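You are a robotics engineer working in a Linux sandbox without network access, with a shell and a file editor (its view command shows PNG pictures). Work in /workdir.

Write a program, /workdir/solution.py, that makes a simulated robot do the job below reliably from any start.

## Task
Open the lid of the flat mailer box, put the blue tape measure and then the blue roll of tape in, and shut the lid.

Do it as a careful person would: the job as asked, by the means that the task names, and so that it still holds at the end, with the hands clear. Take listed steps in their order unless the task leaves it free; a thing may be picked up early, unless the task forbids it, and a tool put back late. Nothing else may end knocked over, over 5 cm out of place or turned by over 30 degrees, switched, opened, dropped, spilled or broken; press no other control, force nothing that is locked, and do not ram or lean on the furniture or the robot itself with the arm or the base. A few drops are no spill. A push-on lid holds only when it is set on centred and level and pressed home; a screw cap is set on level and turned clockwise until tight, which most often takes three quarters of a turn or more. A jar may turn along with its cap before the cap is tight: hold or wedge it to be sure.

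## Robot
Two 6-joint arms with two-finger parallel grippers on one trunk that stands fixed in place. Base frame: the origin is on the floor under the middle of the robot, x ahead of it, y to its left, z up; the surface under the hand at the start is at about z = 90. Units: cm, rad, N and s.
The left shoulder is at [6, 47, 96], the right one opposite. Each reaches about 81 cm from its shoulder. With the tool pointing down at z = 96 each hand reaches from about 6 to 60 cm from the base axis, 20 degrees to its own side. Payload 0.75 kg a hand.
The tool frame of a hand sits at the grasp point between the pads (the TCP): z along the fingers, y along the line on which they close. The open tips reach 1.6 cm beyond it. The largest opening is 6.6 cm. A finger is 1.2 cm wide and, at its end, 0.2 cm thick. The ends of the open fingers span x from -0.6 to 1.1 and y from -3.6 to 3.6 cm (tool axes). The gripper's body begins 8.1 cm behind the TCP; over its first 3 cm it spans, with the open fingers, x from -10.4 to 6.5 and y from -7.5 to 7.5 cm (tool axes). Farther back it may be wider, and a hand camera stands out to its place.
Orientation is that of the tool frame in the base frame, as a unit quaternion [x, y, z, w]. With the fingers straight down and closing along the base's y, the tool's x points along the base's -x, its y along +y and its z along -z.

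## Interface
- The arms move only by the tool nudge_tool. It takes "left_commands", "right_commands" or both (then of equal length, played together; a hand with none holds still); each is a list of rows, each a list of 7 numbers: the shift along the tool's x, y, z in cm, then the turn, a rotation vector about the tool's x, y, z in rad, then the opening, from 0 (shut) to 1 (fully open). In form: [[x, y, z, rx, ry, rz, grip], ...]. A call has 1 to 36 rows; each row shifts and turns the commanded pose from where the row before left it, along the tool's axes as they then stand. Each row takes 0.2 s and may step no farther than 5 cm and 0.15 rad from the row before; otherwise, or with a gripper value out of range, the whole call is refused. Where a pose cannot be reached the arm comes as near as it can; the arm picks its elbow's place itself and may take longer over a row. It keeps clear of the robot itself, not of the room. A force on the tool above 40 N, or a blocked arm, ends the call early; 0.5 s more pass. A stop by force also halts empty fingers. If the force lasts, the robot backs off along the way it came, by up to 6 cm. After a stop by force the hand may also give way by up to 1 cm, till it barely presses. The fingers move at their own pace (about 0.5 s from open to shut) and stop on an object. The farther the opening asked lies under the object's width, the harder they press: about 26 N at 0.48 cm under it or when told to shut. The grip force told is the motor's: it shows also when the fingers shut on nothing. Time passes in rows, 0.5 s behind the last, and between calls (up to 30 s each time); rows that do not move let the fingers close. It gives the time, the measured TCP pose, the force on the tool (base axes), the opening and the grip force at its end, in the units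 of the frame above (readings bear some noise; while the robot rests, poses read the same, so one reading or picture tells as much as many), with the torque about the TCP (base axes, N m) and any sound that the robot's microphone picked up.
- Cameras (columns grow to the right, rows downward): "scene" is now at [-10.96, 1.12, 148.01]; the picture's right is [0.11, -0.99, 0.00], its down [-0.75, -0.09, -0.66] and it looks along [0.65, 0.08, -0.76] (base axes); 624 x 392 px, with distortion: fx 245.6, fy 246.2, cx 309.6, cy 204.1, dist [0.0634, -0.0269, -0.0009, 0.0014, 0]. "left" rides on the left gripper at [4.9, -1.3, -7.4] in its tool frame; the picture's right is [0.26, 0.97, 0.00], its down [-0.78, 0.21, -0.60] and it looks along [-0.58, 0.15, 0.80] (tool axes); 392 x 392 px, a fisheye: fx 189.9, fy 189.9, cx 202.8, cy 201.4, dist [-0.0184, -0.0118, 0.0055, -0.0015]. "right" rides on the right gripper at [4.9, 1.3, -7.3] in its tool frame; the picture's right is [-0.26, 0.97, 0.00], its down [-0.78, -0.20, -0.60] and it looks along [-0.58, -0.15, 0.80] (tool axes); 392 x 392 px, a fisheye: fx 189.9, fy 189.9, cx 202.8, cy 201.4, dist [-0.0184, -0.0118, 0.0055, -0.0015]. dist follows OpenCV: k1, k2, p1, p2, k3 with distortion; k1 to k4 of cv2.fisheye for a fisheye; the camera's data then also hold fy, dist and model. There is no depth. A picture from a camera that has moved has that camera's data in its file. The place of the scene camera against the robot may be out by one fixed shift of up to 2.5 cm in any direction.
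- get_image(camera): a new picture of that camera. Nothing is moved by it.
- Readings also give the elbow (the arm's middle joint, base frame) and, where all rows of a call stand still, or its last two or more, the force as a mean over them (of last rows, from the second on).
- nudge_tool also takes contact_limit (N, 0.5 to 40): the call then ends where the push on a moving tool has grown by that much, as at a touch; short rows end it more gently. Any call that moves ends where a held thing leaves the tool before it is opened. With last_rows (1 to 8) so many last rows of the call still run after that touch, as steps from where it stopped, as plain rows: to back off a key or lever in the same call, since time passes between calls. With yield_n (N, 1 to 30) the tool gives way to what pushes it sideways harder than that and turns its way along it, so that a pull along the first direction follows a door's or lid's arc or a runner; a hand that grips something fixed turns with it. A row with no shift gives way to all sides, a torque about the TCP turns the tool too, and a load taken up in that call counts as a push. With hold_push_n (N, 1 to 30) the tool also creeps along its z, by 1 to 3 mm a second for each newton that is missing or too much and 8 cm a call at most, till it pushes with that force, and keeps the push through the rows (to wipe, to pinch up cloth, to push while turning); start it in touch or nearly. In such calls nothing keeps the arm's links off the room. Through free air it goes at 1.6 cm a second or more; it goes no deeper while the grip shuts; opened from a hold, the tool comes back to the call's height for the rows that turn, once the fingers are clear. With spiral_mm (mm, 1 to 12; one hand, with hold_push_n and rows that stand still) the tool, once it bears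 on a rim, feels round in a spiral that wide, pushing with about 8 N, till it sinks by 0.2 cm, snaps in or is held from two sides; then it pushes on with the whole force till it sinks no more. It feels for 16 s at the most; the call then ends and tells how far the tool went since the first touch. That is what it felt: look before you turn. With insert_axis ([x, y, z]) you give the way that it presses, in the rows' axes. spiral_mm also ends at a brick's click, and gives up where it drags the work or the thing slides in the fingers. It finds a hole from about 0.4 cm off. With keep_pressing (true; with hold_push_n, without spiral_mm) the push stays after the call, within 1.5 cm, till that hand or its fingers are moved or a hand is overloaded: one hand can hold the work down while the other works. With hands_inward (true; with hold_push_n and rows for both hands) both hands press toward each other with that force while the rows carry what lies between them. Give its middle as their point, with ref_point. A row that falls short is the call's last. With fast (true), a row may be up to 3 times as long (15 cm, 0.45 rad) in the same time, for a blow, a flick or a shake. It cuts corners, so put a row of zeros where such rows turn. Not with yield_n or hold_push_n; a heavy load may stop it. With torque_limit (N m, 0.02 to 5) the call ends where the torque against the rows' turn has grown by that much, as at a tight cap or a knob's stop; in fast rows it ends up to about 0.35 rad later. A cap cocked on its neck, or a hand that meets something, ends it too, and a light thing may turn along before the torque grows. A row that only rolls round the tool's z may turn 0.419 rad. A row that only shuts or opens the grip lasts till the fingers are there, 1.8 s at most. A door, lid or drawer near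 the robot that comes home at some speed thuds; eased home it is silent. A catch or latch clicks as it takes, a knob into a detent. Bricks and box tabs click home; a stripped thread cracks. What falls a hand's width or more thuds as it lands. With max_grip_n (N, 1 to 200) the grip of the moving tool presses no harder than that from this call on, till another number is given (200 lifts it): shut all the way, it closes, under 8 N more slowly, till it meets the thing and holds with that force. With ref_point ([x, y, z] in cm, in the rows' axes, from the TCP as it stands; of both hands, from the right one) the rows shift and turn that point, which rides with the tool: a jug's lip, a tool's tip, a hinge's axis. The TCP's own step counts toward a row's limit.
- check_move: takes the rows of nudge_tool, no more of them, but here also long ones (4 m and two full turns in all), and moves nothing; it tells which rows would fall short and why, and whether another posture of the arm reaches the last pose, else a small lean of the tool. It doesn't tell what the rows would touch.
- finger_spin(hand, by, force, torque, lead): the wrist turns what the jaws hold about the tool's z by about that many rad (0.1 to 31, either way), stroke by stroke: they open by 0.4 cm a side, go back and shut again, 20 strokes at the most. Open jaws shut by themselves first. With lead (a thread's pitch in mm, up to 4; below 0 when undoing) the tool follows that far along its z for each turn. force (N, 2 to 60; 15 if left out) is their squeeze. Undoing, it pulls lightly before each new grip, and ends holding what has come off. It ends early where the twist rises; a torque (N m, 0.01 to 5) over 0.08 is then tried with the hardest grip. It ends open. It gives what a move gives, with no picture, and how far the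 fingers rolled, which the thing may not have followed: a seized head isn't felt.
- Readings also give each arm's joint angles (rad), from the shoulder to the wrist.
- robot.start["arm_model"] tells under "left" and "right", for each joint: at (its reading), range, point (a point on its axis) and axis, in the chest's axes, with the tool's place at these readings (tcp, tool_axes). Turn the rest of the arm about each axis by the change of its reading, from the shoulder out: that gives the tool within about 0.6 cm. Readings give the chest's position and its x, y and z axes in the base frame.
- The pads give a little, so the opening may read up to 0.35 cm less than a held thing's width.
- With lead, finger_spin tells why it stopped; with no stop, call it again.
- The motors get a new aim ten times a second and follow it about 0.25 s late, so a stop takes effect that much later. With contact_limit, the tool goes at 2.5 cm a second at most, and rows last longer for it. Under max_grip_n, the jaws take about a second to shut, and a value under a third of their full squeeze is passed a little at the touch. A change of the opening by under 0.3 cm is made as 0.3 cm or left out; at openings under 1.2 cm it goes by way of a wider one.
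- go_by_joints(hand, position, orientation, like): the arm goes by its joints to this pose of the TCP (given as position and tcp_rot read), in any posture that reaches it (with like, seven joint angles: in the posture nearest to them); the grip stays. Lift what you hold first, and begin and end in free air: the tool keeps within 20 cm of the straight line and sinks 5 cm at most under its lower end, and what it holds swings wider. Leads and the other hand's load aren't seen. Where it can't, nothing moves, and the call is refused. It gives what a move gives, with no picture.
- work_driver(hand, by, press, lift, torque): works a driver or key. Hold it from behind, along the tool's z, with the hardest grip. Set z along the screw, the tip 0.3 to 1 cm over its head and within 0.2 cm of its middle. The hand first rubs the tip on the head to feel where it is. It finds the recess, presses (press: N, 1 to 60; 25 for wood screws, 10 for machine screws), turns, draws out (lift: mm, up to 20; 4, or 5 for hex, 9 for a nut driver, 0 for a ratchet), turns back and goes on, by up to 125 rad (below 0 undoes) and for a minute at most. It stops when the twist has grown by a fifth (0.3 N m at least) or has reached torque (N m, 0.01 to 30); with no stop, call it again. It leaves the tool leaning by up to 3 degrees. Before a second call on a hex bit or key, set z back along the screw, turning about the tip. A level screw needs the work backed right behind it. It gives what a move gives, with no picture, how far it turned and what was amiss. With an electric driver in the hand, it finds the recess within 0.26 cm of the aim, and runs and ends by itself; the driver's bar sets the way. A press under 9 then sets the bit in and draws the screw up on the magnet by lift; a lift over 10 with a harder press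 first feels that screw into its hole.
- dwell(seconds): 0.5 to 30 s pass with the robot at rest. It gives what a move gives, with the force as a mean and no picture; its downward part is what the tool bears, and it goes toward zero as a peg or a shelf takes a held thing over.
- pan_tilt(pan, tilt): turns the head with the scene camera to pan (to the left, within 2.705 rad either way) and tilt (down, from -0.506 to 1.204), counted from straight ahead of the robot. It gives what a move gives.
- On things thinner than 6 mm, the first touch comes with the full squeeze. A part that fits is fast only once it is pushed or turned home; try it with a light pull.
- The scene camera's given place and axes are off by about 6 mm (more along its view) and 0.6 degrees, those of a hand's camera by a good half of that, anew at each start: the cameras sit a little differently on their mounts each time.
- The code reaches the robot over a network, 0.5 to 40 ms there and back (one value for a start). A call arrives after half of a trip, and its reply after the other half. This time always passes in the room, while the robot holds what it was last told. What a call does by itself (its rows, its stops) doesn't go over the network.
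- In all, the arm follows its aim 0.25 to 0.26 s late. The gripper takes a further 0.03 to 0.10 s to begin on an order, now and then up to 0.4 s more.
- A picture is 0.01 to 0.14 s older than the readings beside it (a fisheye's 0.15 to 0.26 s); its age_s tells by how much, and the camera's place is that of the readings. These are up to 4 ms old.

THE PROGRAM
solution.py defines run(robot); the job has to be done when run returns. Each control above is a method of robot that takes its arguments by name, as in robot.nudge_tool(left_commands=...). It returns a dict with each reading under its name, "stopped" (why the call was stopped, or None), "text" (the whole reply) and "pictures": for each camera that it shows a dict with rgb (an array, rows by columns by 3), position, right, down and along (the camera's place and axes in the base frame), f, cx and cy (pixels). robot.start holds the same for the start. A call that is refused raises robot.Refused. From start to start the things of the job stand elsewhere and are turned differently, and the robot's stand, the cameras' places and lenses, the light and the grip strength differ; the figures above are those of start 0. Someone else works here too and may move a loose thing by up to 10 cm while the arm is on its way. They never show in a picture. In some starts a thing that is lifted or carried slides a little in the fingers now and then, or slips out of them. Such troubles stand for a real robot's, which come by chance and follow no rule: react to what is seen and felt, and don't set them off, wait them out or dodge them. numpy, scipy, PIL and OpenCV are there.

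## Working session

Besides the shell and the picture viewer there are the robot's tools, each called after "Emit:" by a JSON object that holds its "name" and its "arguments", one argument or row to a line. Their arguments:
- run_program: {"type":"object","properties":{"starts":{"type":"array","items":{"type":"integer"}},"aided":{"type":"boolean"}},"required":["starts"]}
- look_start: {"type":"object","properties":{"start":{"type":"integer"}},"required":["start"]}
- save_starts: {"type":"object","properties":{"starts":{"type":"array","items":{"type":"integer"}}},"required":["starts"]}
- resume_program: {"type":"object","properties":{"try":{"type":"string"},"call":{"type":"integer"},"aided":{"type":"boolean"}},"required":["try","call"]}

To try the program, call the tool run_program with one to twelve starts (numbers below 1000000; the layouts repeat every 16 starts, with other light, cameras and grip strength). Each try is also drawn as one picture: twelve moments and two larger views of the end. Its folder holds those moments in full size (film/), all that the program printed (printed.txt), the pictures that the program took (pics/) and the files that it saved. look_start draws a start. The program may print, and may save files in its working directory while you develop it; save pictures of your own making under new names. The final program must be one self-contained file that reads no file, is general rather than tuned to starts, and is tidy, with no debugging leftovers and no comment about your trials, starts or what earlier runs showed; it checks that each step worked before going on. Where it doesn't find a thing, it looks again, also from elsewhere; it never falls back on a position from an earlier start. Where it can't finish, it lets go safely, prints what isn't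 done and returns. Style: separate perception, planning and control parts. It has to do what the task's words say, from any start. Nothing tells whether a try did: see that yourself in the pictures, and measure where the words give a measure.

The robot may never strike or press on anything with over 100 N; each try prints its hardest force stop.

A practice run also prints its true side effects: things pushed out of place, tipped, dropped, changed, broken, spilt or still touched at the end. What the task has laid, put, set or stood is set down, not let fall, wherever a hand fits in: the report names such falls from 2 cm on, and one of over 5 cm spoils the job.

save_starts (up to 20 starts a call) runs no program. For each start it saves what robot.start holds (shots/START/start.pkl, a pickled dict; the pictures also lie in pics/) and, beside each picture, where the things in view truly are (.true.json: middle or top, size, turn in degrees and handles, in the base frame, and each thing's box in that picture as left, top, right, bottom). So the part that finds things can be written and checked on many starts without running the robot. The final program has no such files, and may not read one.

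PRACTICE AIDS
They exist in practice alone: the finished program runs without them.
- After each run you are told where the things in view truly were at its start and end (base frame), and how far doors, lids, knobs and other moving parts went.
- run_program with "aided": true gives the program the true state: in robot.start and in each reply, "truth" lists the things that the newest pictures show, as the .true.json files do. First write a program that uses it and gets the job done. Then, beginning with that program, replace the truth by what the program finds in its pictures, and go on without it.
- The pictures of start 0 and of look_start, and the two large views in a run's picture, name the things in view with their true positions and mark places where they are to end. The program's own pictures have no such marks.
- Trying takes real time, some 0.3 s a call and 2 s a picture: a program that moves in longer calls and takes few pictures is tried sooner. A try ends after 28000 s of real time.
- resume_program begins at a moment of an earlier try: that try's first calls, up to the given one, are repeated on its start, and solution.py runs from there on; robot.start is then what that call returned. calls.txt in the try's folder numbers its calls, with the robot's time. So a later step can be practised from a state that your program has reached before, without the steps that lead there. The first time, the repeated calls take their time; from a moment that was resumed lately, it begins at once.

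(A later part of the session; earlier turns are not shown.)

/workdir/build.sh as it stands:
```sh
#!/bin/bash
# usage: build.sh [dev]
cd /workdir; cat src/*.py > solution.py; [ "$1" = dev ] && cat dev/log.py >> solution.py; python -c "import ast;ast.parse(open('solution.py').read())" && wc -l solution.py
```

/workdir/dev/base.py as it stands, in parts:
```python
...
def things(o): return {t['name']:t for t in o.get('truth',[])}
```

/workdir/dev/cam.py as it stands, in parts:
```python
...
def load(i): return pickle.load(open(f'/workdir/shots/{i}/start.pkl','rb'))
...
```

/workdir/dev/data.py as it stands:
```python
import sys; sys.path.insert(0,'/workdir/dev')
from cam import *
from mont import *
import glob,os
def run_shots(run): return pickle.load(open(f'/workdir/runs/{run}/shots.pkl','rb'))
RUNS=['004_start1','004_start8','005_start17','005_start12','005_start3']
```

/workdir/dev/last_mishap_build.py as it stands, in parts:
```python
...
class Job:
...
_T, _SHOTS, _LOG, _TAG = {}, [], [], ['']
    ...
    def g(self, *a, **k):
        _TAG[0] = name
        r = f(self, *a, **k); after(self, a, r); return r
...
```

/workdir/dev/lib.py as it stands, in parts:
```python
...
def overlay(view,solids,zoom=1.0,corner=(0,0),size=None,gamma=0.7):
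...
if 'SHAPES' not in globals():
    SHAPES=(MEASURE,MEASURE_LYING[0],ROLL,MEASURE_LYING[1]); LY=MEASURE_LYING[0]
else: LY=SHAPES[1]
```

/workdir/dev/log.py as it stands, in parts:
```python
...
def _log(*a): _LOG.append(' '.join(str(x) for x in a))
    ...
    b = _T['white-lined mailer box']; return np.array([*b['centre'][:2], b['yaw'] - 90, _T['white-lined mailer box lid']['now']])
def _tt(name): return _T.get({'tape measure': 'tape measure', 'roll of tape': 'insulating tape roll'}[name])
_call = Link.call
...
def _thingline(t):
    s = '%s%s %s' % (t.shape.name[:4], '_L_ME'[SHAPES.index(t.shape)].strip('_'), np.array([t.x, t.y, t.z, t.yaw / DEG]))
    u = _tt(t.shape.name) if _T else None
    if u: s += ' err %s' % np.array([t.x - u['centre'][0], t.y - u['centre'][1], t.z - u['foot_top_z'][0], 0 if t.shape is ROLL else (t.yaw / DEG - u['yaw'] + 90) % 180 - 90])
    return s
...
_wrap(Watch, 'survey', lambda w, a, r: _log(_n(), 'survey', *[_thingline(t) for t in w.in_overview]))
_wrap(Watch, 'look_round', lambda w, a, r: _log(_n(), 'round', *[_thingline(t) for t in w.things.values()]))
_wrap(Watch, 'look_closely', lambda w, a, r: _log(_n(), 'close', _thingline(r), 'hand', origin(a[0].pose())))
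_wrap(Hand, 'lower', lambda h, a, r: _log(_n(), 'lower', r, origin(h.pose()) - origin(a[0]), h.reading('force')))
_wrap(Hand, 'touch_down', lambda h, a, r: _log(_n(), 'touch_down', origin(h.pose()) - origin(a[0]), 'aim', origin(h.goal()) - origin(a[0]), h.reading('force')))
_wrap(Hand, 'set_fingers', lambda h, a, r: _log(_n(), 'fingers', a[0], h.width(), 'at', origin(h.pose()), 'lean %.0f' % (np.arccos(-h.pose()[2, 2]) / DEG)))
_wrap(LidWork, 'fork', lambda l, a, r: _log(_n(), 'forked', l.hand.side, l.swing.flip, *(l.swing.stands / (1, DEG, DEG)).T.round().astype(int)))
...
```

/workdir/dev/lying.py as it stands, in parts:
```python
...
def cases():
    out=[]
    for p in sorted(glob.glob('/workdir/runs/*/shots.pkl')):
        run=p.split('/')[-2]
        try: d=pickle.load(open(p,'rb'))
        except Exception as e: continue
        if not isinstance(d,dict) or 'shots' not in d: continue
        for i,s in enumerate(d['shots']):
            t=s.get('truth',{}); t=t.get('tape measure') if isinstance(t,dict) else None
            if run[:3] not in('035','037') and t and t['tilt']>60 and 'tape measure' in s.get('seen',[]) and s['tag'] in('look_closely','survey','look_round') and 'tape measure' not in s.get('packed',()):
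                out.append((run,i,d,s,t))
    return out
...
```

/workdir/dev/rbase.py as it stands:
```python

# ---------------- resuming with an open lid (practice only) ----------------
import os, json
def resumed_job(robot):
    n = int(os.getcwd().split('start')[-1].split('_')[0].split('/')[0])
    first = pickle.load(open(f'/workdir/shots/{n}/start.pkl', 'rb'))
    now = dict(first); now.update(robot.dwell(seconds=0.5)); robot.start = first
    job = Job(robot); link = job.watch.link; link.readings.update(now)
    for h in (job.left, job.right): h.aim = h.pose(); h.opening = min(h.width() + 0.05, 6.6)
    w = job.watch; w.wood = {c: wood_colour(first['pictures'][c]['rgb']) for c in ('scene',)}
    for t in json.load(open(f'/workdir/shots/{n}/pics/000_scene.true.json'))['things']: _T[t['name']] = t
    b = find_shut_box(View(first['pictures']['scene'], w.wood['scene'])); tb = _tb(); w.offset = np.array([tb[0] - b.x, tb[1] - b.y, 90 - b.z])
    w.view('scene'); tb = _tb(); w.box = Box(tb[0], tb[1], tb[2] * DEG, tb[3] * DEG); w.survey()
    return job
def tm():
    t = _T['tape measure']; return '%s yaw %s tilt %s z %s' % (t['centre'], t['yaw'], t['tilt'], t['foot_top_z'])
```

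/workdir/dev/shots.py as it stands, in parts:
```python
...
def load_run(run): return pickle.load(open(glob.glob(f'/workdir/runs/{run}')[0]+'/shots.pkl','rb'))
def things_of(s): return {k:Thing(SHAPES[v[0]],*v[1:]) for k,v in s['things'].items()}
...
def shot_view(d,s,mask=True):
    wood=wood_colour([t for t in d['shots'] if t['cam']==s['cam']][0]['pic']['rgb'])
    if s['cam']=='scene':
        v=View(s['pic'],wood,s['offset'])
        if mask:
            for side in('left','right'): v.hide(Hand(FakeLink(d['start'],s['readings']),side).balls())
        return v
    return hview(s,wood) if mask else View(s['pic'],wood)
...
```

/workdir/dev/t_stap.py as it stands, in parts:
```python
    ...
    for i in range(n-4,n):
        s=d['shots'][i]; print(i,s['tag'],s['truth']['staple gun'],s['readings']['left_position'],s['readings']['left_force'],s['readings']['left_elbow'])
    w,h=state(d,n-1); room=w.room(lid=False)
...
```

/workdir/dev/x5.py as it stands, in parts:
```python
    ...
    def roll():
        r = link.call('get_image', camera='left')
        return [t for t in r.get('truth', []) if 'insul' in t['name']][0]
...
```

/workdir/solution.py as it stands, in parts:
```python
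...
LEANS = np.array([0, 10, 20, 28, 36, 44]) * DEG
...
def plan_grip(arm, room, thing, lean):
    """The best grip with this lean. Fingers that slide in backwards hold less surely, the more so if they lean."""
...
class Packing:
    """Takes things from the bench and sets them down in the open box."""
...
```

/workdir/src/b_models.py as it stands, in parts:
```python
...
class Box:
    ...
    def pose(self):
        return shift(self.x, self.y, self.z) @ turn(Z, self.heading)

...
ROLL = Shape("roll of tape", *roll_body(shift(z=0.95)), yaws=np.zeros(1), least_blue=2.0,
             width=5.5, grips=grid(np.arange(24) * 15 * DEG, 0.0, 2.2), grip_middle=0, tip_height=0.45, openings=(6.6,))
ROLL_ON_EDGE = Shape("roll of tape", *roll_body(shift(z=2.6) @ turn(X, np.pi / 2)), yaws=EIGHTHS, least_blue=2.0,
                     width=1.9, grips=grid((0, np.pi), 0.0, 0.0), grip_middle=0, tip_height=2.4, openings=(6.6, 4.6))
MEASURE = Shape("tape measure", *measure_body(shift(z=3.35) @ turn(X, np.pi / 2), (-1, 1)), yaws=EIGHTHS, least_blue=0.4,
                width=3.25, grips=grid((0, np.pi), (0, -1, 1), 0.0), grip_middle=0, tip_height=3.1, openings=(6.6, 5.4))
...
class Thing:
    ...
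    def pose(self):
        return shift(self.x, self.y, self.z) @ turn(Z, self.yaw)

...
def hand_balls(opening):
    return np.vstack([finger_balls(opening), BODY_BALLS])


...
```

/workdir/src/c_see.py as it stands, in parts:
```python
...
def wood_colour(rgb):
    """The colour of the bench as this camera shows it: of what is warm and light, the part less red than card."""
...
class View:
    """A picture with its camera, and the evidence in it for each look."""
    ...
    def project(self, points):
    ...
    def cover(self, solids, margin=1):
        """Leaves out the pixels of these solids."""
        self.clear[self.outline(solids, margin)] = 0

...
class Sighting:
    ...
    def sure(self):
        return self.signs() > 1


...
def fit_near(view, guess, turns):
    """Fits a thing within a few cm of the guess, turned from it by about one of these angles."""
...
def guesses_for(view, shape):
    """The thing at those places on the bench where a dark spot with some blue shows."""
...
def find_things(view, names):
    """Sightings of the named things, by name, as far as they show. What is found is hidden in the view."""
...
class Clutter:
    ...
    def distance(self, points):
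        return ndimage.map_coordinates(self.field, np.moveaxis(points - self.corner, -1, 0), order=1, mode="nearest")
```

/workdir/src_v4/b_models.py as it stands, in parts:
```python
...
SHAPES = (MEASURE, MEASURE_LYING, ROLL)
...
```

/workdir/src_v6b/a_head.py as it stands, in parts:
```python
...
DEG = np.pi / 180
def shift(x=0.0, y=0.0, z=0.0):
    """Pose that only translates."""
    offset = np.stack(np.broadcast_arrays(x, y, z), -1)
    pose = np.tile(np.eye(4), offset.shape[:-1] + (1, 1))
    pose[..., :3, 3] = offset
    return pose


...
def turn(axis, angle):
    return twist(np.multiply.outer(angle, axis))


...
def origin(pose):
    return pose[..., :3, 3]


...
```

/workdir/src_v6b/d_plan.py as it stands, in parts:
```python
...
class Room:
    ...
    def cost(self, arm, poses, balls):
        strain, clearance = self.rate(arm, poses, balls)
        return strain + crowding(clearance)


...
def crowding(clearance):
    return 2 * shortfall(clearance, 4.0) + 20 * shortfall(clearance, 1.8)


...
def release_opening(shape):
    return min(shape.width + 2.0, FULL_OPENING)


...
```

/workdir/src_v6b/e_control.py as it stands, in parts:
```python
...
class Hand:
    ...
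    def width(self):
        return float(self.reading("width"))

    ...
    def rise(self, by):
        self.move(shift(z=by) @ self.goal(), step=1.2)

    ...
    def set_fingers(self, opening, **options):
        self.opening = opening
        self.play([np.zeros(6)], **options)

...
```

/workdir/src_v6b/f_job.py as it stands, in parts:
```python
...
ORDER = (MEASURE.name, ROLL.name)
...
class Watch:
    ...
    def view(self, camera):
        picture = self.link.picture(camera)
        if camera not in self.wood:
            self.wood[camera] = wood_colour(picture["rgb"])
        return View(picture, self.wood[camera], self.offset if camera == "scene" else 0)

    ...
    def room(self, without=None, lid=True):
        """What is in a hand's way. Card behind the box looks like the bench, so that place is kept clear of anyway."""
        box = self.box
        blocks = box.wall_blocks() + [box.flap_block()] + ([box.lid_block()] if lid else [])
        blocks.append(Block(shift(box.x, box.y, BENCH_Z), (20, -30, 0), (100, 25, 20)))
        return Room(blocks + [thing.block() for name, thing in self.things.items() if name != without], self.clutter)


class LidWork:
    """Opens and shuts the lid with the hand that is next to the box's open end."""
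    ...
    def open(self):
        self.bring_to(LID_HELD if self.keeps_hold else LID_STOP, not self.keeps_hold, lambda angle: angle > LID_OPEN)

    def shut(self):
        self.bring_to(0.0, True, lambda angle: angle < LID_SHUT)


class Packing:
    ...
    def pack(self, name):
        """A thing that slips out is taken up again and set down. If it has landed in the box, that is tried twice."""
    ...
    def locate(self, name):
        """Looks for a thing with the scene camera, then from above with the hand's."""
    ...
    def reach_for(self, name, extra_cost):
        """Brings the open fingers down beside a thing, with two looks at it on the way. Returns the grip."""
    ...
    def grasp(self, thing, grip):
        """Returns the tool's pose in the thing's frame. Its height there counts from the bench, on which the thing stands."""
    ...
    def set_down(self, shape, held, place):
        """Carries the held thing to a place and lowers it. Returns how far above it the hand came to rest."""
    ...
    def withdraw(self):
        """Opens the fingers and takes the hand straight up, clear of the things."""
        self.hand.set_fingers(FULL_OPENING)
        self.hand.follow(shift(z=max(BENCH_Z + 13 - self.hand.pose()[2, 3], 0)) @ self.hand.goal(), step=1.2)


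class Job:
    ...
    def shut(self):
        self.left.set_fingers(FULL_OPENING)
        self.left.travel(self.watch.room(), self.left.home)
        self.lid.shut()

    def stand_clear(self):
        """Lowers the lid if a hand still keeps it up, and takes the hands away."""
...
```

```bash
cd /workdir/dev; cat shots.py | head -50; sed -i 's/SHAPES=(MEASURE,MEASURE_LYING\[0\],ROLL,MEASURE_LYING\[1\]);/SHAPES=(MEASURE,MEASURE_LYING[0],ROLL,MEASURE_LYING[1],globals().get("ROLL_ON_EDGE"));/' lib.py
cat > t_edge.py <<'E'
from lib import *
import json
R='/workdir/runs/053_start334/pics/'
def pic(n):
    d=json.load(open(R+n+'.json')); d['rgb']=cv2.imread(R+n+'.png')[:,:,::-1].copy(); d.setdefault('model','pinhole'); return d
ws=wood_colour(pic('002_scene')['rgb']); wl=wood_colour(pic('044_left')['rgb'])
out=[]
for n in ['097_scene','129_scene','100_left','104_left','107_left','110_left','114_left','117_left','120_left']:
    v=View(pic(n),ws if 'scene' in n else wl)
    v.cover([Thing(MEASURE,35.6,-14.7,-77*DEG,90.4)],8)
    line=n
    for sh in (ROLL,ROLL_ON_EDGE):
        gs=guesses_for(v,sh); gs=[g for g in gs if np.hypot(g.x-44,g.y-1)<7] or [None]
        if gs[0] is None: line+=' | no guess'; continue
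        s=fit_near(v,gs[0],sh.yaws); t=s.thing
        line+=' | %s sc %.1f ag %.2f ins %.2f blue %.1f da %.2f'%(np.array([t.x,t.y,t.z,t.yaw/DEG]),s.score,s.agreement,s.in_sight,s.blue_area,s.dark_around)
    print(line)
    c=v.project(np.array([44,1,92.5])); out.append(overlay(v,[t],4,c-35,(280,280)))
    F=find_things(v,[ROLL.name]); print('     found',[(SHAPES.index(s.thing.shape),round(s.thing.x,1),round(s.thing.y,1)) for s in F.values()])
cv2.imwrite('m0.png',np.vstack([np.hstack(out[:5]),np.hstack(out[5:]+[0*out[0]])]))
E
python t_edge.py
```

```text
"""Shows logged shots with the program's beliefs drawn in: shots.py RUN i j k ... [-z zoom]"""
from lib import *
def load_run(run): return pickle.load(open(glob.glob(f'/workdir/runs/{run}')[0]+'/shots.pkl','rb'))
def things_of(s): return {k:Thing(SHAPES[v[0]],*v[1:]) for k,v in s['things'].items()}
class FakeLink:
    def __init__(s,start,r): s.start=start; s.readings=r
def shot_view(d,s,mask=True):
    wood=wood_colour([t for t in d['shots'] if t['cam']==s['cam']][0]['pic']['rgb'])
    if s['cam']=='scene':
        v=View(s['pic'],wood,s['offset'])
        if mask:
            for side in('left','right'): v.hide(Hand(FakeLink(d['start'],s['readings']),side).balls())
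        return v
    return hview(s,wood) if mask else View(s['pic'],wood)
if __name__=='__main__':
    d=load_run(sys.argv[1]); ims=[];lab=[]
    for i in map(int,sys.argv[2:]):
        s=d['shots'][i]; v=shot_view(d,s); im=overlay(v,([Box(**s['box'])] if s['box'] else [])+list(things_of(s).values()))
        im[v.clear==0]=(im[v.clear==0]*0.7+np.array([0,0,50])).astype(np.uint8)
        ims.append(cv2.copyMakeBorder(im,0,0,0,624-im.shape[1],cv2.BORDER_CONSTANT)); lab.append(f"s{i} #{s['n']}")
    mont(ims,2,1.2,'/workdir/dev/m0.png',lab)
097_scene | [46.63  1.25 90.    0.  ] sc 4.1 ag -0.01 ins 1.00 blue 4.6 da 0.04 | [44.34  2.72 90.    0.62] sc 13.8 ag 1.18 ins 1.00 blue 6.0 da 0.00
     found [(4, np.float64(44.3), np.float64(2.7))]
129_scene | [46.63  1.26 90.    0.  ] sc 3.9 ag -0.02 ins 1.00 blue 4.5 da 0.04 | [44.34  2.73 90.    0.73] sc 13.7 ag 1.16 ins 1.00 blue 5.9 da 0.00
     found [(4, np.float64(44.3), np.float64(2.7))]
100_left | [46.76 -2.59 90.01  0.  ] sc 8.8 ag 0.69 ins 1.00 blue 5.3 da 0.00 | [44.82  0.87 89.87  3.67] sc 19.6 ag 1.38 ins 1.00 blue 6.9 da 0.00
     found [(4, np.float64(44.8), np.float64(0.9))]
104_left | [47.11 -3.32 89.76  0.  ] sc 8.0 ag 0.72 ins 1.00 blue 5.5 da 0.00 | [44.54  0.48 89.9   4.61] sc 20.8 ag 1.36 ins 1.00 blue 7.1 da 0.00
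     found [(4, np.float64(44.6), np.float64(0.5))]
107_left | [46.96 -2.13 90.12  0.  ] sc 7.9 ag 0.67 ins 1.00 blue 5.6 da 0.00 | [44.87  1.06 89.9   2.69] sc 19.6 ag 1.41 ins 1.00 blue 7.0 da 0.00
     found [(4, np.float64(44.9), np.float64(1.1))]
110_left | [44.82 -3.92 90.05  0.  ] sc 7.2 ag 0.55 ins 1.00 blue 3.2 da 0.00 | [44.8   0.35 89.94  3.18] sc 17.6 ag 1.02 ins 1.00 blue 5.5 da 0.00
     found [(4, np.float64(44.8), np.float64(0.4))]
114_left | [45.42 -1.27 90.    0.  ] sc 7.1 ag 0.53 ins 1.00 blue 4.8 da 0.00 | [43.62  1.05 89.91  1.51] sc 17.6 ag 1.43 ins 1.00 blue 6.3 da 0.00
     found [(4, np.float64(43.7), np.float64(1.0))]
117_left | [44.92  0.85 90.14  0.  ] sc 5.8 ag 0.36 ins 1.00 blue 5.1 da 0.00 | [43.81  0.57 89.98  1.06] sc 17.1 ag 1.41 ins 1.00 blue 6.1 da 0.00
     found [(4, np.float64(43.9), np.float64(0.6))]
120_left | [47.   -0.89 90.15  0.  ] sc 7.9 ag 0.47 ins 1.00 blue 4.7 da 0.00 | [45.68  1.18 90.04  5.73] sc 21.4 ag 1.13 ins 1.00 blue 6.4 da 0.00
     found [(4, np.float64(45.7), np.float64(1.2))]
```

View /workdir/dev/m0.png

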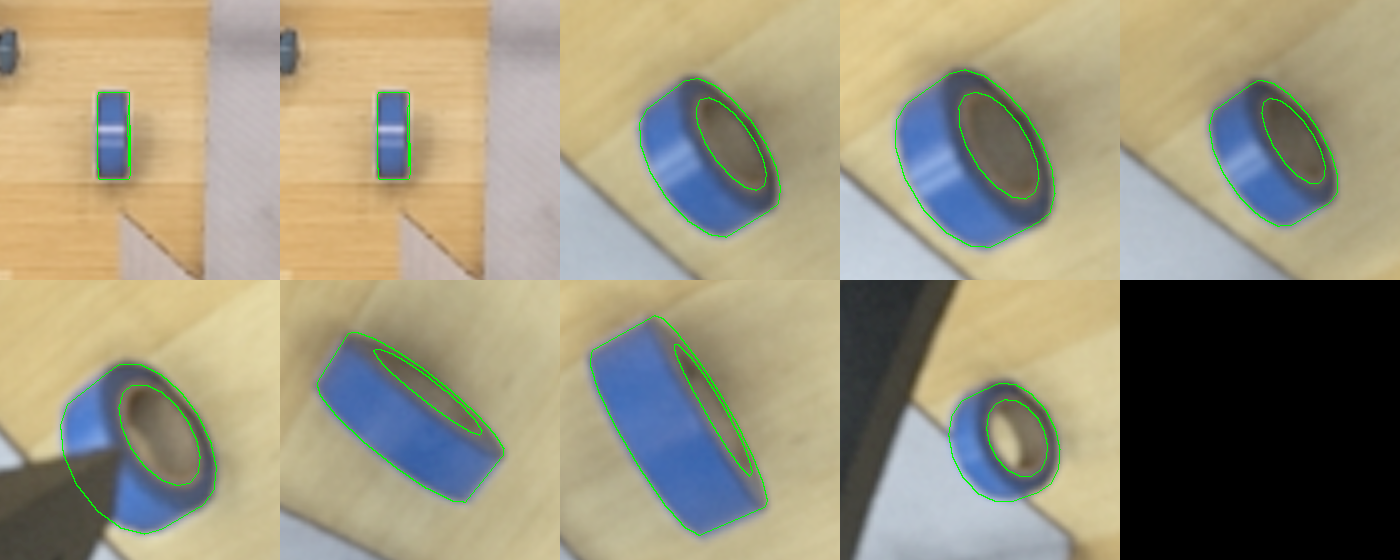

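```bash
cd /workdir/dev; cat > t_edge2.py <<'E'
"""Does the on-edge model ever win where the roll lies flat?"""
from shots import *
import multiprocessing as mp, os, lib
runs=sorted(p.split('/')[-2] for p in glob.glob('/workdir/runs/*/shots.pkl'))
runs=[r for r in runs if int(r[:3])>=int(sys.argv[1]) and int(r[:3])<=int(sys.argv[2])]
def one(run):
    out=[]
    try: d=load_run(run)
    except Exception as e: return []
    if not isinstance(d,dict): return []
    seen=[]
    for i,s in enumerate(d['shots']):
        if s.get('tag') not in ('survey','look_closely','look_round'): continue
        names=[n for n in ORDER if n not in s['packed']]
        key=(s['cam'],len(names),*np.round(np.array(s['readings']['left_position'])/4))
        if key in seen or ROLL.name not in names: continue
        seen.append(key)
        if len(seen)>12: break
        def mk():
            v=shot_view(d,s); v.cover([t for n,t in things_of(s).items() if n in s['packed']],5 if s['cam']=='scene' else 1); return v
        v=mk()
        E=[fit_near(v,g,ROLL_ON_EDGE.yaws) for g in guesses_for(v,ROLL_ON_EDGE)]
        E=[e for e in E if e.sure()]
        if not E: out.append((run,i,s['cam'],len(names),None)); continue
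        F=find_things(mk(),names); r=F.get(ROLL.name); e=max(E,key=lambda e:e.score)
        out.append((run,i,s['cam'],len(names),(round(e.score,1),round(e.thing.x),round(e.thing.y),round(e.agreement,2)),r and (SHAPES.index(r.thing.shape),round(r.score,1),round(r.thing.x),round(r.thing.y)),
           MEASURE.name in F and (round(F[MEASURE.name].score,1),round(F[MEASURE.name].thing.x),round(F[MEASURE.name].thing.y))))
    return out
if __name__=='__main__':
    with mp.Pool(2) as p: R=sum(p.map(one,runs,1),[])
    pickle.dump(R,open('edge2.pkl','wb'))
    print(len(runs),'runs',len(R),'shots',sum(r[4] is not None for r in R),'with a sure on-edge fit')
    for r in R:
        if r[4] and (r[5] and r[5][0]==4 or not r[5]): print('WINS' if r[5] else 'none',r)
    M=[(r[4][0]/r[5][1],r) for r in R if r[4] and r[5] and r[5][0]==2 and np.hypot(r[4][1]-r[5][2],r[4][2]-r[5][3])<6]
    for m in sorted(M,key=lambda m:-m[0])[:10]: print('near %.2f'%m[0],m[1])
E
ls ../runs/*/shots.pkl | cut -d/ -f3 | cut -c1-3 | uniq -c | tr '\n' ' '; time OMP_NUM_THREADS=1 timeout 560 python t_edge2.py 26 36
```

```text
      2 004       4 005       2 006       4 007       3 009       4 010       6 011       1 014       1 015       5 016       8 018       8 019       8 020       4 021       1 023       6 024       4 026       1 029       1 030       1 031       1 032       6 033       4 035       1 037       5 038       4 049       3 050       2 051 
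real	9m20.016s
user	0m0.645s
sys	0m0.123s
```

```bash
cd /workdir/dev; pkill -f t_edge2; sed -i 's/    with mp.Pool(2) as p: R=sum(p.map(one,runs,1),\[\])/    R=[]\n    with mp.Pool(2) as p:\n        for o in p.imap_unordered(one,runs): R+=o; print("..",len(R),o[:1] and o[0][0],flush=True); pickle.dump(R,open("edge2.pkl","wb"))/' t_edge2.py; OMP_NUM_THREADS=1 OPENBLAS_NUM_THREADS=1 python t_edge2.py 24 38 > edge2.out 2>&1; tail -60 edge2.out
```

```text
Still running in the background as job /tmp/bash_jobs.1000/da74e627ff0f (pid 12020).
```

Emit:
{"name": "save_starts", "arguments": {
  "starts": [334]
}}

```text
shots/334: start.pkl, pics/000_scene.true.json, pics/000_right.true.json, pics/000_left.true.json
```

```bash
cd /workdir; cat > dev/x7.py <<'E'

def tr():
    t = _T['insulating tape roll']; return '%s yaw %s tilt %s z %s' % (t['centre'], t['yaw'], t['tilt'], t['foot_top_z'])
def _run(robot):
    job = resumed_job(robot); w, h, p = job.watch, job.left, job.packing; name = ROLL.name
    first = pickle.load(open('/workdir/shots/334/start.pkl', 'rb'))
    w.packed.add(MEASURE.name); rng = np.random.default_rng(SEED)
    job.lid = LidWork(w, h, keeps_hold=False)
    for k in range(TRIALS):
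        try:
            p.locate(name)
            if w.things[name].shape is not ROLL_ON_EDGE: _log('TRIAL NOT ON EDGE', tr()); break
            grip = p.reach_for(name, None); th = w.things[name]; before = tr()
            held = p.grasp(th, grip); w0 = h.width(); room = w.room(without=name)
            places = [shift(rng.uniform(28, 50), rng.uniform(0, 42), 90) @ turn(Z, th.yaw + rng.uniform(-1.2, 1.2)) for _ in range(3)]
            costs = [room.cost(h.arm, (q @ held)[None], hand_balls(6.6))[0] + crowding(room.distance(origin(q)[None] + 2 * Z)[0] - 3) for q in places]
            q = places[int(np.argmin(costs))]
            if min(costs) > 20: q = replace(th, z=90).pose()
            high = p.set_down(th.shape, held, q); w1 = h.width(); h.set_fingers(release_opening(th.shape)); h.rise(10); w.view('left')
            _log('TRIAL OK', w0, w1, 'lean %.0f' % (np.arccos(min(-held[2, 2], 1)) / DEG), 'open', grip.opening, 'high %.1f' % high, before, '-> aim', origin(q), tr())
        except Trouble as t:
            _log('TRIAL FAILED', str(t)[:90], tr()); p.withdraw()
    p.pack(name); _log('PACKED', tr()); job.shut(); job.stand_clear(); _log('END', tr())
E
cat dev/edge2.out | tail -5
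```

```text
.. 243 038_start103
.. 255 037_start97
.. 267 038_start112
.. 279 038_start115
.. 291 038_start97
```

```bash
cd /workdir; grep -v '^\.\.' dev/edge2.out
```

```text
30 runs 303 shots 256 with a sure on-edge fit
none ('024_start209', 18, 'left', 2, (np.float64(11.4), 40, -1, np.float32(1.09)), None, (np.float64(28.3), 40, -3))
none ('024_start223', 17, 'left', 2, (np.float64(11.2), 32, 26, np.float32(0.9)), None, (np.float64(28.2), 32, 26))
none ('024_start223', 18, 'left', 2, (np.float64(12.5), 32, 25, np.float32(1.0)), None, (np.float64(35.8), 32, 26))
none ('024_start223', 21, 'left', 2, (np.float64(12.8), 45, -9, np.float32(1.09)), None, (np.float64(27.7), 45, -11))
none ('024_start229', 1, 'scene', 2, (np.float64(11.2), 41, 20, np.float32(0.72)), None, (np.float64(19.8), 42, 20))
none ('024_start229', 14, 'scene', 2, (np.float64(11.5), 43, 20, np.float32(0.74)), None, (np.float64(19.9), 43, 20))
none ('026_start223', 15, 'left', 2, (np.float64(11.4), 32, 26, np.float32(0.9)), None, (np.float64(28.4), 32, 26))
none ('026_start223', 16, 'left', 2, (np.float64(13.2), 30, 22, np.float32(1.2)), None, (np.float64(35.5), 32, 26))
none ('026_start223', 18, 'left', 2, (np.float64(12.8), 48, -8, np.float32(1.09)), None, (np.float64(29.7), 48, -9))
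none ('026_start225', 18, 'left', 2, (np.float64(11.2), 41, 0, np.float32(1.02)), None, (np.float64(30.3), 42, -2))
none ('026_start226', 15, 'left', 2, (np.float64(9.7), 44, 19, np.float32(0.79)), None, (np.float64(30.0), 45, 20))
none ('026_start226', 16, 'left', 2, (np.float64(13.7), 47, 21, np.float32(1.35)), None, (np.float64(33.8), 46, 20))
none ('026_start226', 18, 'left', 2, (np.float64(10.1), 37, -5, np.float32(1.07)), None, (np.float64(29.5), 38, -4))
none ('026_start229', 1, 'scene', 2, (np.float64(11.2), 41, 20, np.float32(0.72)), None, (np.float64(19.8), 42, 20))
none ('026_start229', 14, 'scene', 2, (np.float64(11.4), 43, 20, np.float32(0.72)), None, (np.float64(19.0), 43, 20))
none ('029_start308', 2, 'left', 2, (np.float64(19.1), 37, 32, np.float32(1.7)), None, (np.float64(48.7), 37, 32))
none ('029_start308', 3, 'left', 2, (np.float64(17.1), 30, 25, np.float32(1.34)), None, (np.float64(32.4), 30, 25))
none ('029_start308', 12, 'left', 2, (np.float64(19.1), 31, 25, np.float32(1.71)), None, (np.float64(49.1), 31, 25))
none ('031_start308', 4, 'left', 2, (np.float64(21.8), 38, 32, np.float32(1.34)), None, (np.float64(43.2), 37, 32))
none ('031_start308', 22, 'left', 2, (np.float64(22.7), 38, 35, np.float32(1.34)), None, (np.float64(43.5), 37, 36))
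none ('031_start308', 23, 'left', 2, (np.float64(10.0), 35, 38, np.float32(0.78)), None, (np.float64(36.1), 37, 35))
none ('031_start308', 35, 'left', 2, (np.float64(13.0), 31, 35, np.float32(0.96)), None, (np.float64(38.6), 33, 35))
none ('032_start308', 4, 'left', 2, (np.float64(22.0), 38, 32, np.float32(1.27)), None, (np.float64(43.1), 37, 32))
none ('032_start308', 24, 'left', 2, (np.float64(22.0), 38, 36, np.float32(1.31)), None, (np.float64(42.9), 37, 36))
none ('032_start308', 25, 'left', 2, (np.float64(12.5), 36, 37, np.float32(0.95)), None, (np.float64(35.4), 37, 36))
none ('033_start101', 1, 'scene', 2, (np.float64(11.9), 42, 20, np.float32(0.72)), None, (np.float64(19.4), 42, 20))
none ('033_start101', 14, 'scene', 2, (np.float64(12.1), 43, 20, np.float32(0.73)), None, (np.float64(18.7), 43, 20))
none ('033_start105', 27, 'left', 2, (np.float64(10.5), 30, 31, np.float32(0.69)), None, (np.float64(29.2), 27, 31))
none ('033_start97', 35, 'left', 2, (np.float64(21.0), 43, -6, np.float32(1.34)), None, (np.float64(39.5), 43, -5))
none ('033_start98', 15, 'left', 2, (np.float64(10.6), 46, 19, np.float32(1.11)), None, (np.float64(30.2), 45, 20))
none ('033_start98', 16, 'left', 2, (np.float64(11.6), 44, 19, np.float32(0.95)), None, (np.float64(33.6), 45, 20))
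none ('033_start98', 24, 'left', 2, (np.float64(15.5), 39, 1, np.float32(1.38)), None, (np.float64(40.6), 38, 2))
none ('035_start101', 1, 'scene', 2, (np.float64(11.6), 42, 20, np.float32(0.72)), None, (np.float64(18.8), 42, 20))
none ('035_start101', 14, 'scene', 2, (np.float64(11.7), 43, 20, np.float32(0.7)), None, (np.float64(17.8), 43, 20))
none ('035_start100', 19, 'left', 2, (np.float64(19.0), 34, 34, np.float32(1.12)), None, (np.float64(41.2), 32, 34))
none ('035_start100', 23, 'left', 2, (np.float64(11.4), 32, 26, np.float32(0.91)), None, (np.float64(36.6), 36, 26))
none ('035_start105', 29, 'left', 2, (np.float64(23.5), 47, -12, np.float32(1.54)), None, (np.float64(43.2), 46, -10))
none ('038_start103', 20, 'left', 2, (np.float64(9.9), 42, 35, np.float32(0.71)), None, (np.float64(27.5), 41, 39))
none ('038_start103', 31, 'left', 2, (np.float64(12.4), 51, 42, np.float32(1.13)), None, (np.float64(35.3), 49, 44))
none ('037_start97', 11, 'left', 2, (np.float64(12.6), 39, 28, np.float32(1.19)), None, (np.float64(36.9), 38, 31))
none ('038_start115', 14, 'left', 2, (np.float64(10.5), 51, 37, np.float32(0.7)), None, (np.float64(20.8), 47, 37))
none ('038_start115', 16, 'left', 2, (np.float64(10.6), 50, 37, np.float32(0.68)), None, (np.float64(24.8), 46, 38))
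none ('038_start115', 20, 'left', 2, (np.float64(23.0), 51, -1, np.float32(1.52)), None, (np.float64(40.2), 48, -1))
none ('038_start97', 25, 'left', 2, (np.float64(13.8), 38, 5, np.float32(1.46)), None, (np.float64(39.6), 38, 3))
none ('038_start98', 15, 'left', 2, (np.float64(10.0), 46, 19, np.float32(1.11)), None, (np.float64(28.7), 45, 20))
none ('038_start98', 16, 'left', 2, (np.float64(10.4), 44, 19, np.float32(0.94)), None, (np.float64(32.3), 45, 20))
near 1.15 ('037_start97', 9, 'scene', 2, (np.float64(14.2), 40, 28, np.float32(0.91)), (2, np.float64(12.4), 44, 32), (np.float64(25.8), 39, 30))
near 1.14 ('037_start97', 10, 'left', 2, (np.float64(16.8), 40, 29, np.float32(1.48)), (2, np.float64(14.8), 44, 33), (np.float64(39.0), 38, 31))
near 0.94 ('038_start98', 20, 'left', 2, (np.float64(18.9), 32, 18, np.float32(1.05)), (2, np.float64(20.1), 32, 18), (np.float64(36.3), 42, 22))
near 0.93 ('033_start98', 21, 'left', 2, (np.float64(18.3), 32, 18, np.float32(1.05)), (2, np.float64(19.6), 32, 18), (np.float64(38.0), 43, 22))
near 0.88 ('035_start97', 26, 'left', 2, (np.float64(13.7), 39, 33, np.float32(0.95)), (2, np.float64(15.6), 44, 32), (np.float64(29.7), 39, 29))
near 0.75 ('035_start97', 29, 'left', 2, (np.float64(20.0), 41, 27, np.float32(1.47)), (2, np.float64(26.6), 44, 32), (np.float64(35.7), 40, 25))
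near 0.74 ('035_start105', 20, 'left', 2, (np.float64(16.0), 29, 20, np.float32(1.4)), (2, np.float64(21.5), 29, 20), (np.float64(36.4), 31, 31))
near 0.73 ('037_start97', 21, 'left', 2, (np.float64(15.7), 46, 33, np.float32(0.77)), (2, np.float64(21.5), 47, 32), (np.float64(38.0), 30, 47))
near 0.71 ('024_start209', 22, 'left', 1, (np.float64(16.3), 38, 31, np.float32(1.42)), (2, np.float64(23.0), 38, 31), False)
near 0.65 ('033_start96', 19, 'left', 2, (np.float64(20.3), 35, 21, np.float32(0.86)), (2, np.float64(31.0), 35, 21), (np.float64(21.8), 37, 36))
```

```bash
cd /workdir; ./build.sh dev; cat dev/rbase.py dev/x7.py >> solution.py; echo "SEED, TRIALS = 1, 10" >> solution.py; cd dev; cat > t_edge3.py <<'E'
"""With the measure packed and the true roll hidden: is anything taken for the roll?"""
from shots import *
import multiprocessing as mp, os, lib
runs=sorted(p.split('/')[-2] for p in glob.glob('/workdir/runs/*/shots.pkl'))
runs=[r for r in runs if int(r[:3])>=int(sys.argv[1]) and int(r[:3])<=int(sys.argv[2])]
def one(run):
    out=[]; d=load_run(run)
    if not isinstance(d,dict): return []
    seen=[]
    for i,s in enumerate(d['shots']):
        if s.get('tag') not in ('survey','look_closely','look_round') or s['packed']!={MEASURE.name}: continue
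        key=(s['cam'],*np.round(np.array(s['readings']['left_position'])/4))
        if key in seen: continue
        seen.append(key)
        if len(seen)>6: break
        v=shot_view(d,s); v.cover([t for n,t in things_of(s).items() if n in s['packed']],5 if s['cam']=='scene' else 1)
        m=things_of(s)[MEASURE.name]; res=[]
        for k in range(2):
            r=find_things(v,[ROLL.name]).get(ROLL.name)
            if not r: break
            res.append((SHAPES.index(r.thing.shape),round(float(r.score),1),round(r.thing.x),round(r.thing.y),round(float(r.in_sight),2),'from measure %.1f'%np.hypot(r.thing.x-m.x,r.thing.y-m.y))); v.cover([r.thing],8)
        out.append((run,i,s['cam'],res))
    return out
if __name__=='__main__':
    R=[]
    with mp.Pool(1) as p:
        for o in p.imap_unordered(one,runs):
            R+=o
            for r in o:
                if len(r[3])!=1 or r[3][0][0]!=2 or float(r[3][0][-1].split()[-1])<6: print(r,flush=True)
    print(len(R),'shots')
E
OMP_NUM_THREADS=1 OPENBLAS_NUM_THREADS=1 nohup python t_edge3.py 18 38 > edge3.out 2>&1 &
```

```text
1687 solution.py
```

Emit:
{"name": "resume_program", "arguments": {
  "try": "053_start334",
  "call": 81,
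  "aided": true
}}

```text
start 334: the program ran to its end; ended at 869 s after 342 calls; force stops 0; side effects: none; picture: runs/055_start334/film.png
truly, at the start (base frame, cm): white-lined mailer box lid middle [40.4, -26.0, 99.0], turned to -0.0 degrees (shut 0.0, open 150.0); tape measure middle [28.7, 27.4, 93.3], turned 39.0 degrees; white-lined mailer box middle [40.4, -26.0, 94.4], turned 87.0 degrees; insulating tape roll middle [38.9, 6.2, 90.9], turned -142.0 degrees; cable reel fourth socket flap middle [56.8, 49.4, 106.4], turned to 0.0 degrees (shut 0.0, open 95.0); cable reel first socket flap middle [60.4, 45.3, 109.6], turned to 0.0 degrees (shut 0.0, open 95.0); cable reel third socket flap middle [58.8, 47.0, 100.9], turned to -0.0 degrees (shut 0.0, open 95.0); order box long front flap middle [60.4, -35.0, 104.6], turned to 108.0 degrees (shut 0.0, open 190.0); cable reel second socket flap middle [62.5, 43.0, 104.1], turned to -0.0 degrees (shut 0.0, open 95.0); cable reel drum middle [65.4, 51.3, 105.2], turned to 0.0 degrees (shut 0.0, open 360.0); staple gun lever middle [54.8, 20.6, 103.2], turned to -0.0 degrees (shut 0.0, open 22.0); cable reel middle [65.8, 51.7, 105.8], turned -48.0 degrees; order box short right flap middle [70.0, -47.7, 104.2], turned to 102.0 degrees (shut 0.0, open 190.0); staple gun middle [54.5, 18.6, 96.1], turned -99.0 degrees; tape gun middle [63.8, -63.6, 93.3], turned -112.0 degrees; tape gun tape roll middle [49.8, -78.8, 92.8], turned to 0.1 degrees (shut 0.0, open 360.0)
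truly, at the end (base frame, cm): white-lined mailer box lid middle [40.1, -26.0, 99.0], turned to -0.0 degrees (shut 0.0, open 150.0); tape measure middle [35.6, -14.7, 93.7], turned -77.0 degrees; white-lined mailer box middle [40.1, -26.0, 94.4], turned 87.0 degrees; insulating tape roll middle [42.4, -11.0, 92.9], turned -71.0 degrees; cable reel fourth socket flap middle [56.8, 49.4, 106.4], turned to 0.0 degrees (shut 0.0, open 95.0); tape gun middle [42.6, -84.9, 93.3], turned -86.0 degrees; cable reel first socket flap middle [60.4, 45.3, 109.6], turned to 0.0 degrees (shut 0.0, open 95.0); cable reel third socket flap middle [58.8, 47.0, 100.9], turned to -0.0 degrees (shut 0.0, open 95.0); tape gun pressure roller middle [47.0, -90.3, 93.6], turned to -0.0 degrees (shut 0.0, open 360.0); cable reel second socket flap middle [62.5, 43.0, 104.1], turned to -0.0 degrees (shut 0.0, open 95.0); tape gun tape roll middle [49.8, -78.8, 92.8], turned to 0.1 degrees (shut 0.0, open 360.0); cable reel drum middle [65.4, 51.3, 105.2], turned to 0.0 degrees (shut 0.0, open 360.0); sachet middle [42.8, -109.5, 90.8]; staple gun lever middle [54.8, 20.6, 103.2], turned to -0.0 degrees (shut 0.0, open 22.0); cable reel middle [65.8, 51.7, 105.8], turned -48.0 degrees; staple gun middle [54.5, 18.6, 96.1], turned -99.0 degrees
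truly, parts that move: white-lined mailer box lid turns from 0 (shut) to 150 (open) degrees: -0 at the start, -0 to 150 on the way, -0 at the end; cable reel fourth socket flap turns from 0 (shut) to 95 (open) degrees: 0 at the start, 0 to 0 on the way, 0 at the end; cable reel first socket flap turns from 0 (shut) to 95 (open) degrees: 0 at the start, 0 to 0 on the way, 0 at the end; cable reel third socket flap turns from 0 (shut) to 95 (open) degrees: -0 at the start, -0 to -0 on the way, -0 at the end; order box long front flap turns from 0 (shut) to 190 (open) degrees: 108 at the start, 108 to 108 on the way, 108 at the end; cable reel second socket flap turns from 0 (shut) to 95 (open) degrees: -0 at the start, -0 to -0 on the way, -0 at the end; cable reel drum turns from 0 (shut) to 360 (open) degrees: 0 at the start, 0 to 0 on the way, 0 at the end; staple gun lever turns from 0 (shut) to 22 (open) degrees: -0 at the start, -0 to -0 on the way, -0 at the end
```

```bash
cd /workdir; grep -E 'TRIAL|PACKED|END|STOP' runs/055_start334/log.txt; head -30 runs/055_start334/log.txt; cat dev/edge3.out
```

```text
  #18 STOP stopped in row 3 (left hand): the force on the tool changed by as much as was asked; the commanded pose now lies on the row's line, as far along as the tool got 15
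TRIAL OK 1.68 1.68 lean 44 open 6.6 high -0.7 [44.0, 0.9, 92.5] yaw 179.0 tilt 90 z [88.7, 96.3] -> aim [39.3 39.9 90. ] [39.6, 40.1, 92.5] yaw 130.0 tilt 90 z [88.7, 96.3]
TRIAL OK 1.84 1.84 lean 44 open 6.6 high -0.1 [39.6, 40.1, 92.5] yaw 130.0 tilt 90 z [88.7, 96.3] -> aim [35.3 33.1 90. ] [35.7, 33.5, 92.5] yaw 105.0 tilt 90 z [88.7, 96.3]
TRIAL OK 1.84 1.84 lean 44 open 6.6 high 0.4 [35.7, 33.5, 92.5] yaw 105.0 tilt 90 z [88.7, 96.3] -> aim [34.2 20.4 90. ] [33.7, 20.5, 92.5] yaw 171.0 tilt 90 z [88.7, 96.3]
TRIAL OK 1.84 1.84 lean 44 open 6.6 high -0.2 [33.7, 20.5, 92.5] yaw 171.0 tilt 90 z [88.7, 96.3] -> aim [45.1 25.7 90. ] [44.8, 25.3, 92.5] yaw -131.0 tilt 90 z [88.7, 96.3]
TRIAL OK 1.79 1.75 lean 44 open 6.6 high -0.1 [44.8, 25.3, 92.5] yaw -131.0 tilt 90 z [88.7, 96.3] -> aim [28.9 22.2 90. ] [28.7, 22.2, 92.5] yaw -136.0 tilt 90 z [88.7, 96.3]
TRIAL OK 1.84 1.84 lean 44 open 6.6 high -0.2 [28.7, 22.2, 92.5] yaw -136.0 tilt 90 z [88.7, 96.3] -> aim [39.2 21.5 90. ] [39.8, 21.9, 92.5] yaw -101.0 tilt 90 z [88.7, 96.3]
TRIAL OK 1.84 1.84 lean 44 open 6.6 high 0.1 [39.8, 21.9, 92.5] yaw -101.0 tilt 90 z [88.7, 96.3] -> aim [32.2  3.4 90. ] [32.5, 3.8, 92.5] yaw -53.0 tilt 90 z [88.7, 96.3]
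TRIAL OK 1.84 1.84 lean 44 open 6.6 high -0.3 [32.5, 3.8, 92.5] yaw -53.0 tilt 90 z [88.7, 96.3] -> aim [43.8 35.1 90. ] [44.2, 35.7, 92.5] yaw -82.0 tilt 90 z [88.7, 96.3]
TRIAL OK 1.84 1.84 lean 44 open 6.6 high -0.1 [44.2, 35.7, 92.5] yaw -82.0 tilt 90 z [88.7, 96.3] -> aim [46.2 37.2 90. ] [46.3, 37.9, 92.5] yaw -58.0 tilt 90 z [88.7, 96.3]
TRIAL OK 1.84 1.85 lean 44 open 6.6 high -0.2 [46.3, 37.9, 92.5] yaw -58.0 tilt 90 z [88.7, 96.3] -> aim [33.4 32.3 90. ] [34.1, 32.7, 92.5] yaw -96.0 tilt 90 z [88.7, 96.3]
PACKED [42.4, -11.0, 92.9] yaw -71.0 tilt 90 z [89.1, 96.7]
END [42.4, -11.0, 92.9] yaw -71.0 tilt 90 z [89.1, 96.7]
#2 s1 survey tape [ 35.6 -14.6  90.  103.2] err [-0.   0.1 -0.4  0.2] rollE [43.6  1.2 90.   0.8] err [-0.4  0.3  1.3  1.8]
#4 s2 box [ 39.5 -26.1  -2.9 150. ] err [-0.6 -0.1  0.1  0. ]
#5 s3 survey rollE [43.6  1.1 90.  -0.6] err [-0.4  0.2  1.3  0.4]
#9 s4 close rollE [45.   0.5 90.1  3.9] err [ 1.  -0.4  1.4  4.9] hand [ 40.3   1.3 102.8]
#13 s5 close rollE [44.4  0.4 90.4  2.3] err [ 0.4 -0.5  1.7  3.3] hand [44.5  0.5 98.7]
  #18 STOP stopped in row 3 (left hand): the force on the tool changed by as much as was asked; the commanded pose now lies on the row's line, as far along as the tool got 15
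#19 s5 lower True [-0.  -0.1 -0.7] [  8.9 -19.6  -0.6]
#24 s5 fingers 0 1.68 at [43.9  0.5 94.4] lean 44
#32 s5 touch_down [ 0.5 -0.3 -0.7] aim [-0.   0.  -1.9] [-3.9  1.3 18.3]
#33 s5 fingers 3.9 3.88 at [39.1 40.1 93. ] lean 47
TRIAL OK 1.68 1.68 lean 44 open 6.6 high -0.7 [44.0, 0.9, 92.5] yaw 179.0 tilt 90 z [88.7, 96.3] -> aim [39.3 39.9 90. ] [39.6, 40.1, 92.5] yaw 130.0 tilt 90 z [88.7, 96.3]
#37 s7 box [ 39.6 -26.1  -2.7 150. ] err [-0.5 -0.1  0.3  0. ]
#38 s8 survey rollE [ 39.3  40.6  90.  -50. ] err [-0.3  0.5  1.3 -0. ]
#41 s9 close rollE [ 39.6  39.3  89.9 -47.3] err [ 0.  -0.8  1.2  2.7] hand [ 37.1  43.2 102.7]
#44 s10 close rollE [ 39.6  39.4  90.1 -46.7] err [-0.  -0.7  1.4  3.3] hand [39.1 39.8 98.7]
#46 s10 lower True [0.  0.  0.3] [-0.1  1.7  5.7]
#49 s10 fingers 0 1.84 at [39.3 39.8 94.3] lean 46
#56 s10 touch_down [ 0.3 -0.2 -0.1] aim [ 0.   0.  -1.2] [-3.2  2.4 14.7]
#57 s10 fingers 3.9 3.94 at [35.2 33.5 93.7] lean 47
TRIAL OK 1.84 1.84 lean 44 open 6.6 high -0.1 [39.6, 40.1, 92.5] yaw 130.0 tilt 90 z [88.7, 96.3] -> aim [35.3 33.1 90. ] [35.7, 33.5, 92.5] yaw 105.0 tilt 90 z [88.7, 96.3]
#61 s12 box [ 39.5 -26.1  -3.  150. ] err [-0.6 -0.1  0.   0. ]
#62 s13 survey rollE [ 35.2  33.9  90.  -75.1] err [-0.5  0.4  1.3 -0.1]
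#65 s14 close rollE [ 35.2  32.9  90.  -74.5] err [-0.5 -0.6  1.3  0.5] hand [ 34.2  37.1 102.8]
#69 s15 close rollE [ 35.4  32.9  90.1 -72.4] err [-0.3 -0.6  1.4  2.6] hand [35.  33.4 98.6]
#74 s15 lower True [ 0.1 -0.1  0.8] [0.3 1.5 6. ]
#77 s15 fingers 0 1.84 at [35.3 33.3 94.4] lean 46
#84 s15 touch_down [ 0.3 -0.2  0.4] aim [-0.   0.  -1.2] [-2.3 -0.7 12.4]
#85 s15 fingers 3.9 3.93 at [33.9 20.3 94.2] lean 46
TRIAL OK 1.84 1.84 lean 44 open 6.6 high 0.4 [35.7, 33.5, 92.5] yaw 105.0 tilt 90 z [88.7, 96.3] -> aim [34.2 20.4 90. ] [33.7, 20.5, 92.5] yaw 171.0 tilt 90 z [88.7, 96.3]
#89 s17 box [ 39.6 -26.1  -2.8 150. ] err [-0.5 -0.1  0.2  0. ]
226 shots
```

View /workdir/runs/055_start334/film.png

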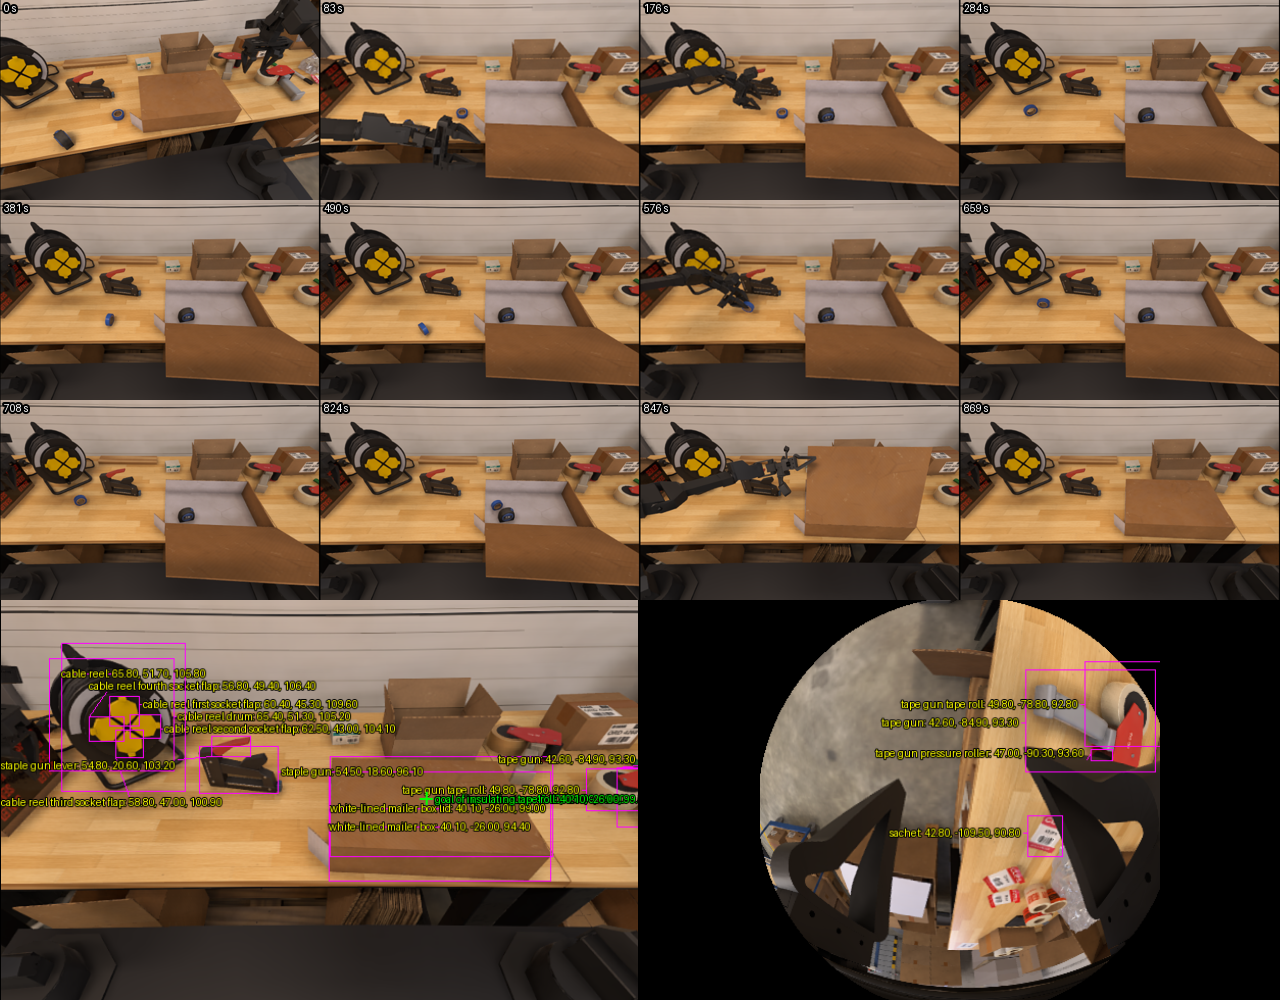

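```bash
cd /workdir; ./build.sh dev; cat dev/rbase.py dev/x7.py >> solution.py; cat >> solution.py <<'E'
SEED, TRIALS = 2, 8
_pt = plan_transfer; _k = [0]
_pack = Packing.pack
def pack(self, name):
    global plan_transfer; plan_transfer = _pt; _pack(self, name)
Packing.pack = pack
def plan_transfer(arm, room, box, thing, extra_cost):
    _k[0] += 1
    for lean in np.roll(LEANS[:4], -_k[0]).tolist() + [LEANS[5]]:
        g = plan_grip(arm, room, thing, lean)
        if g.cost < 30: return g
    return g
E
```

```text
1687 solution.py
```

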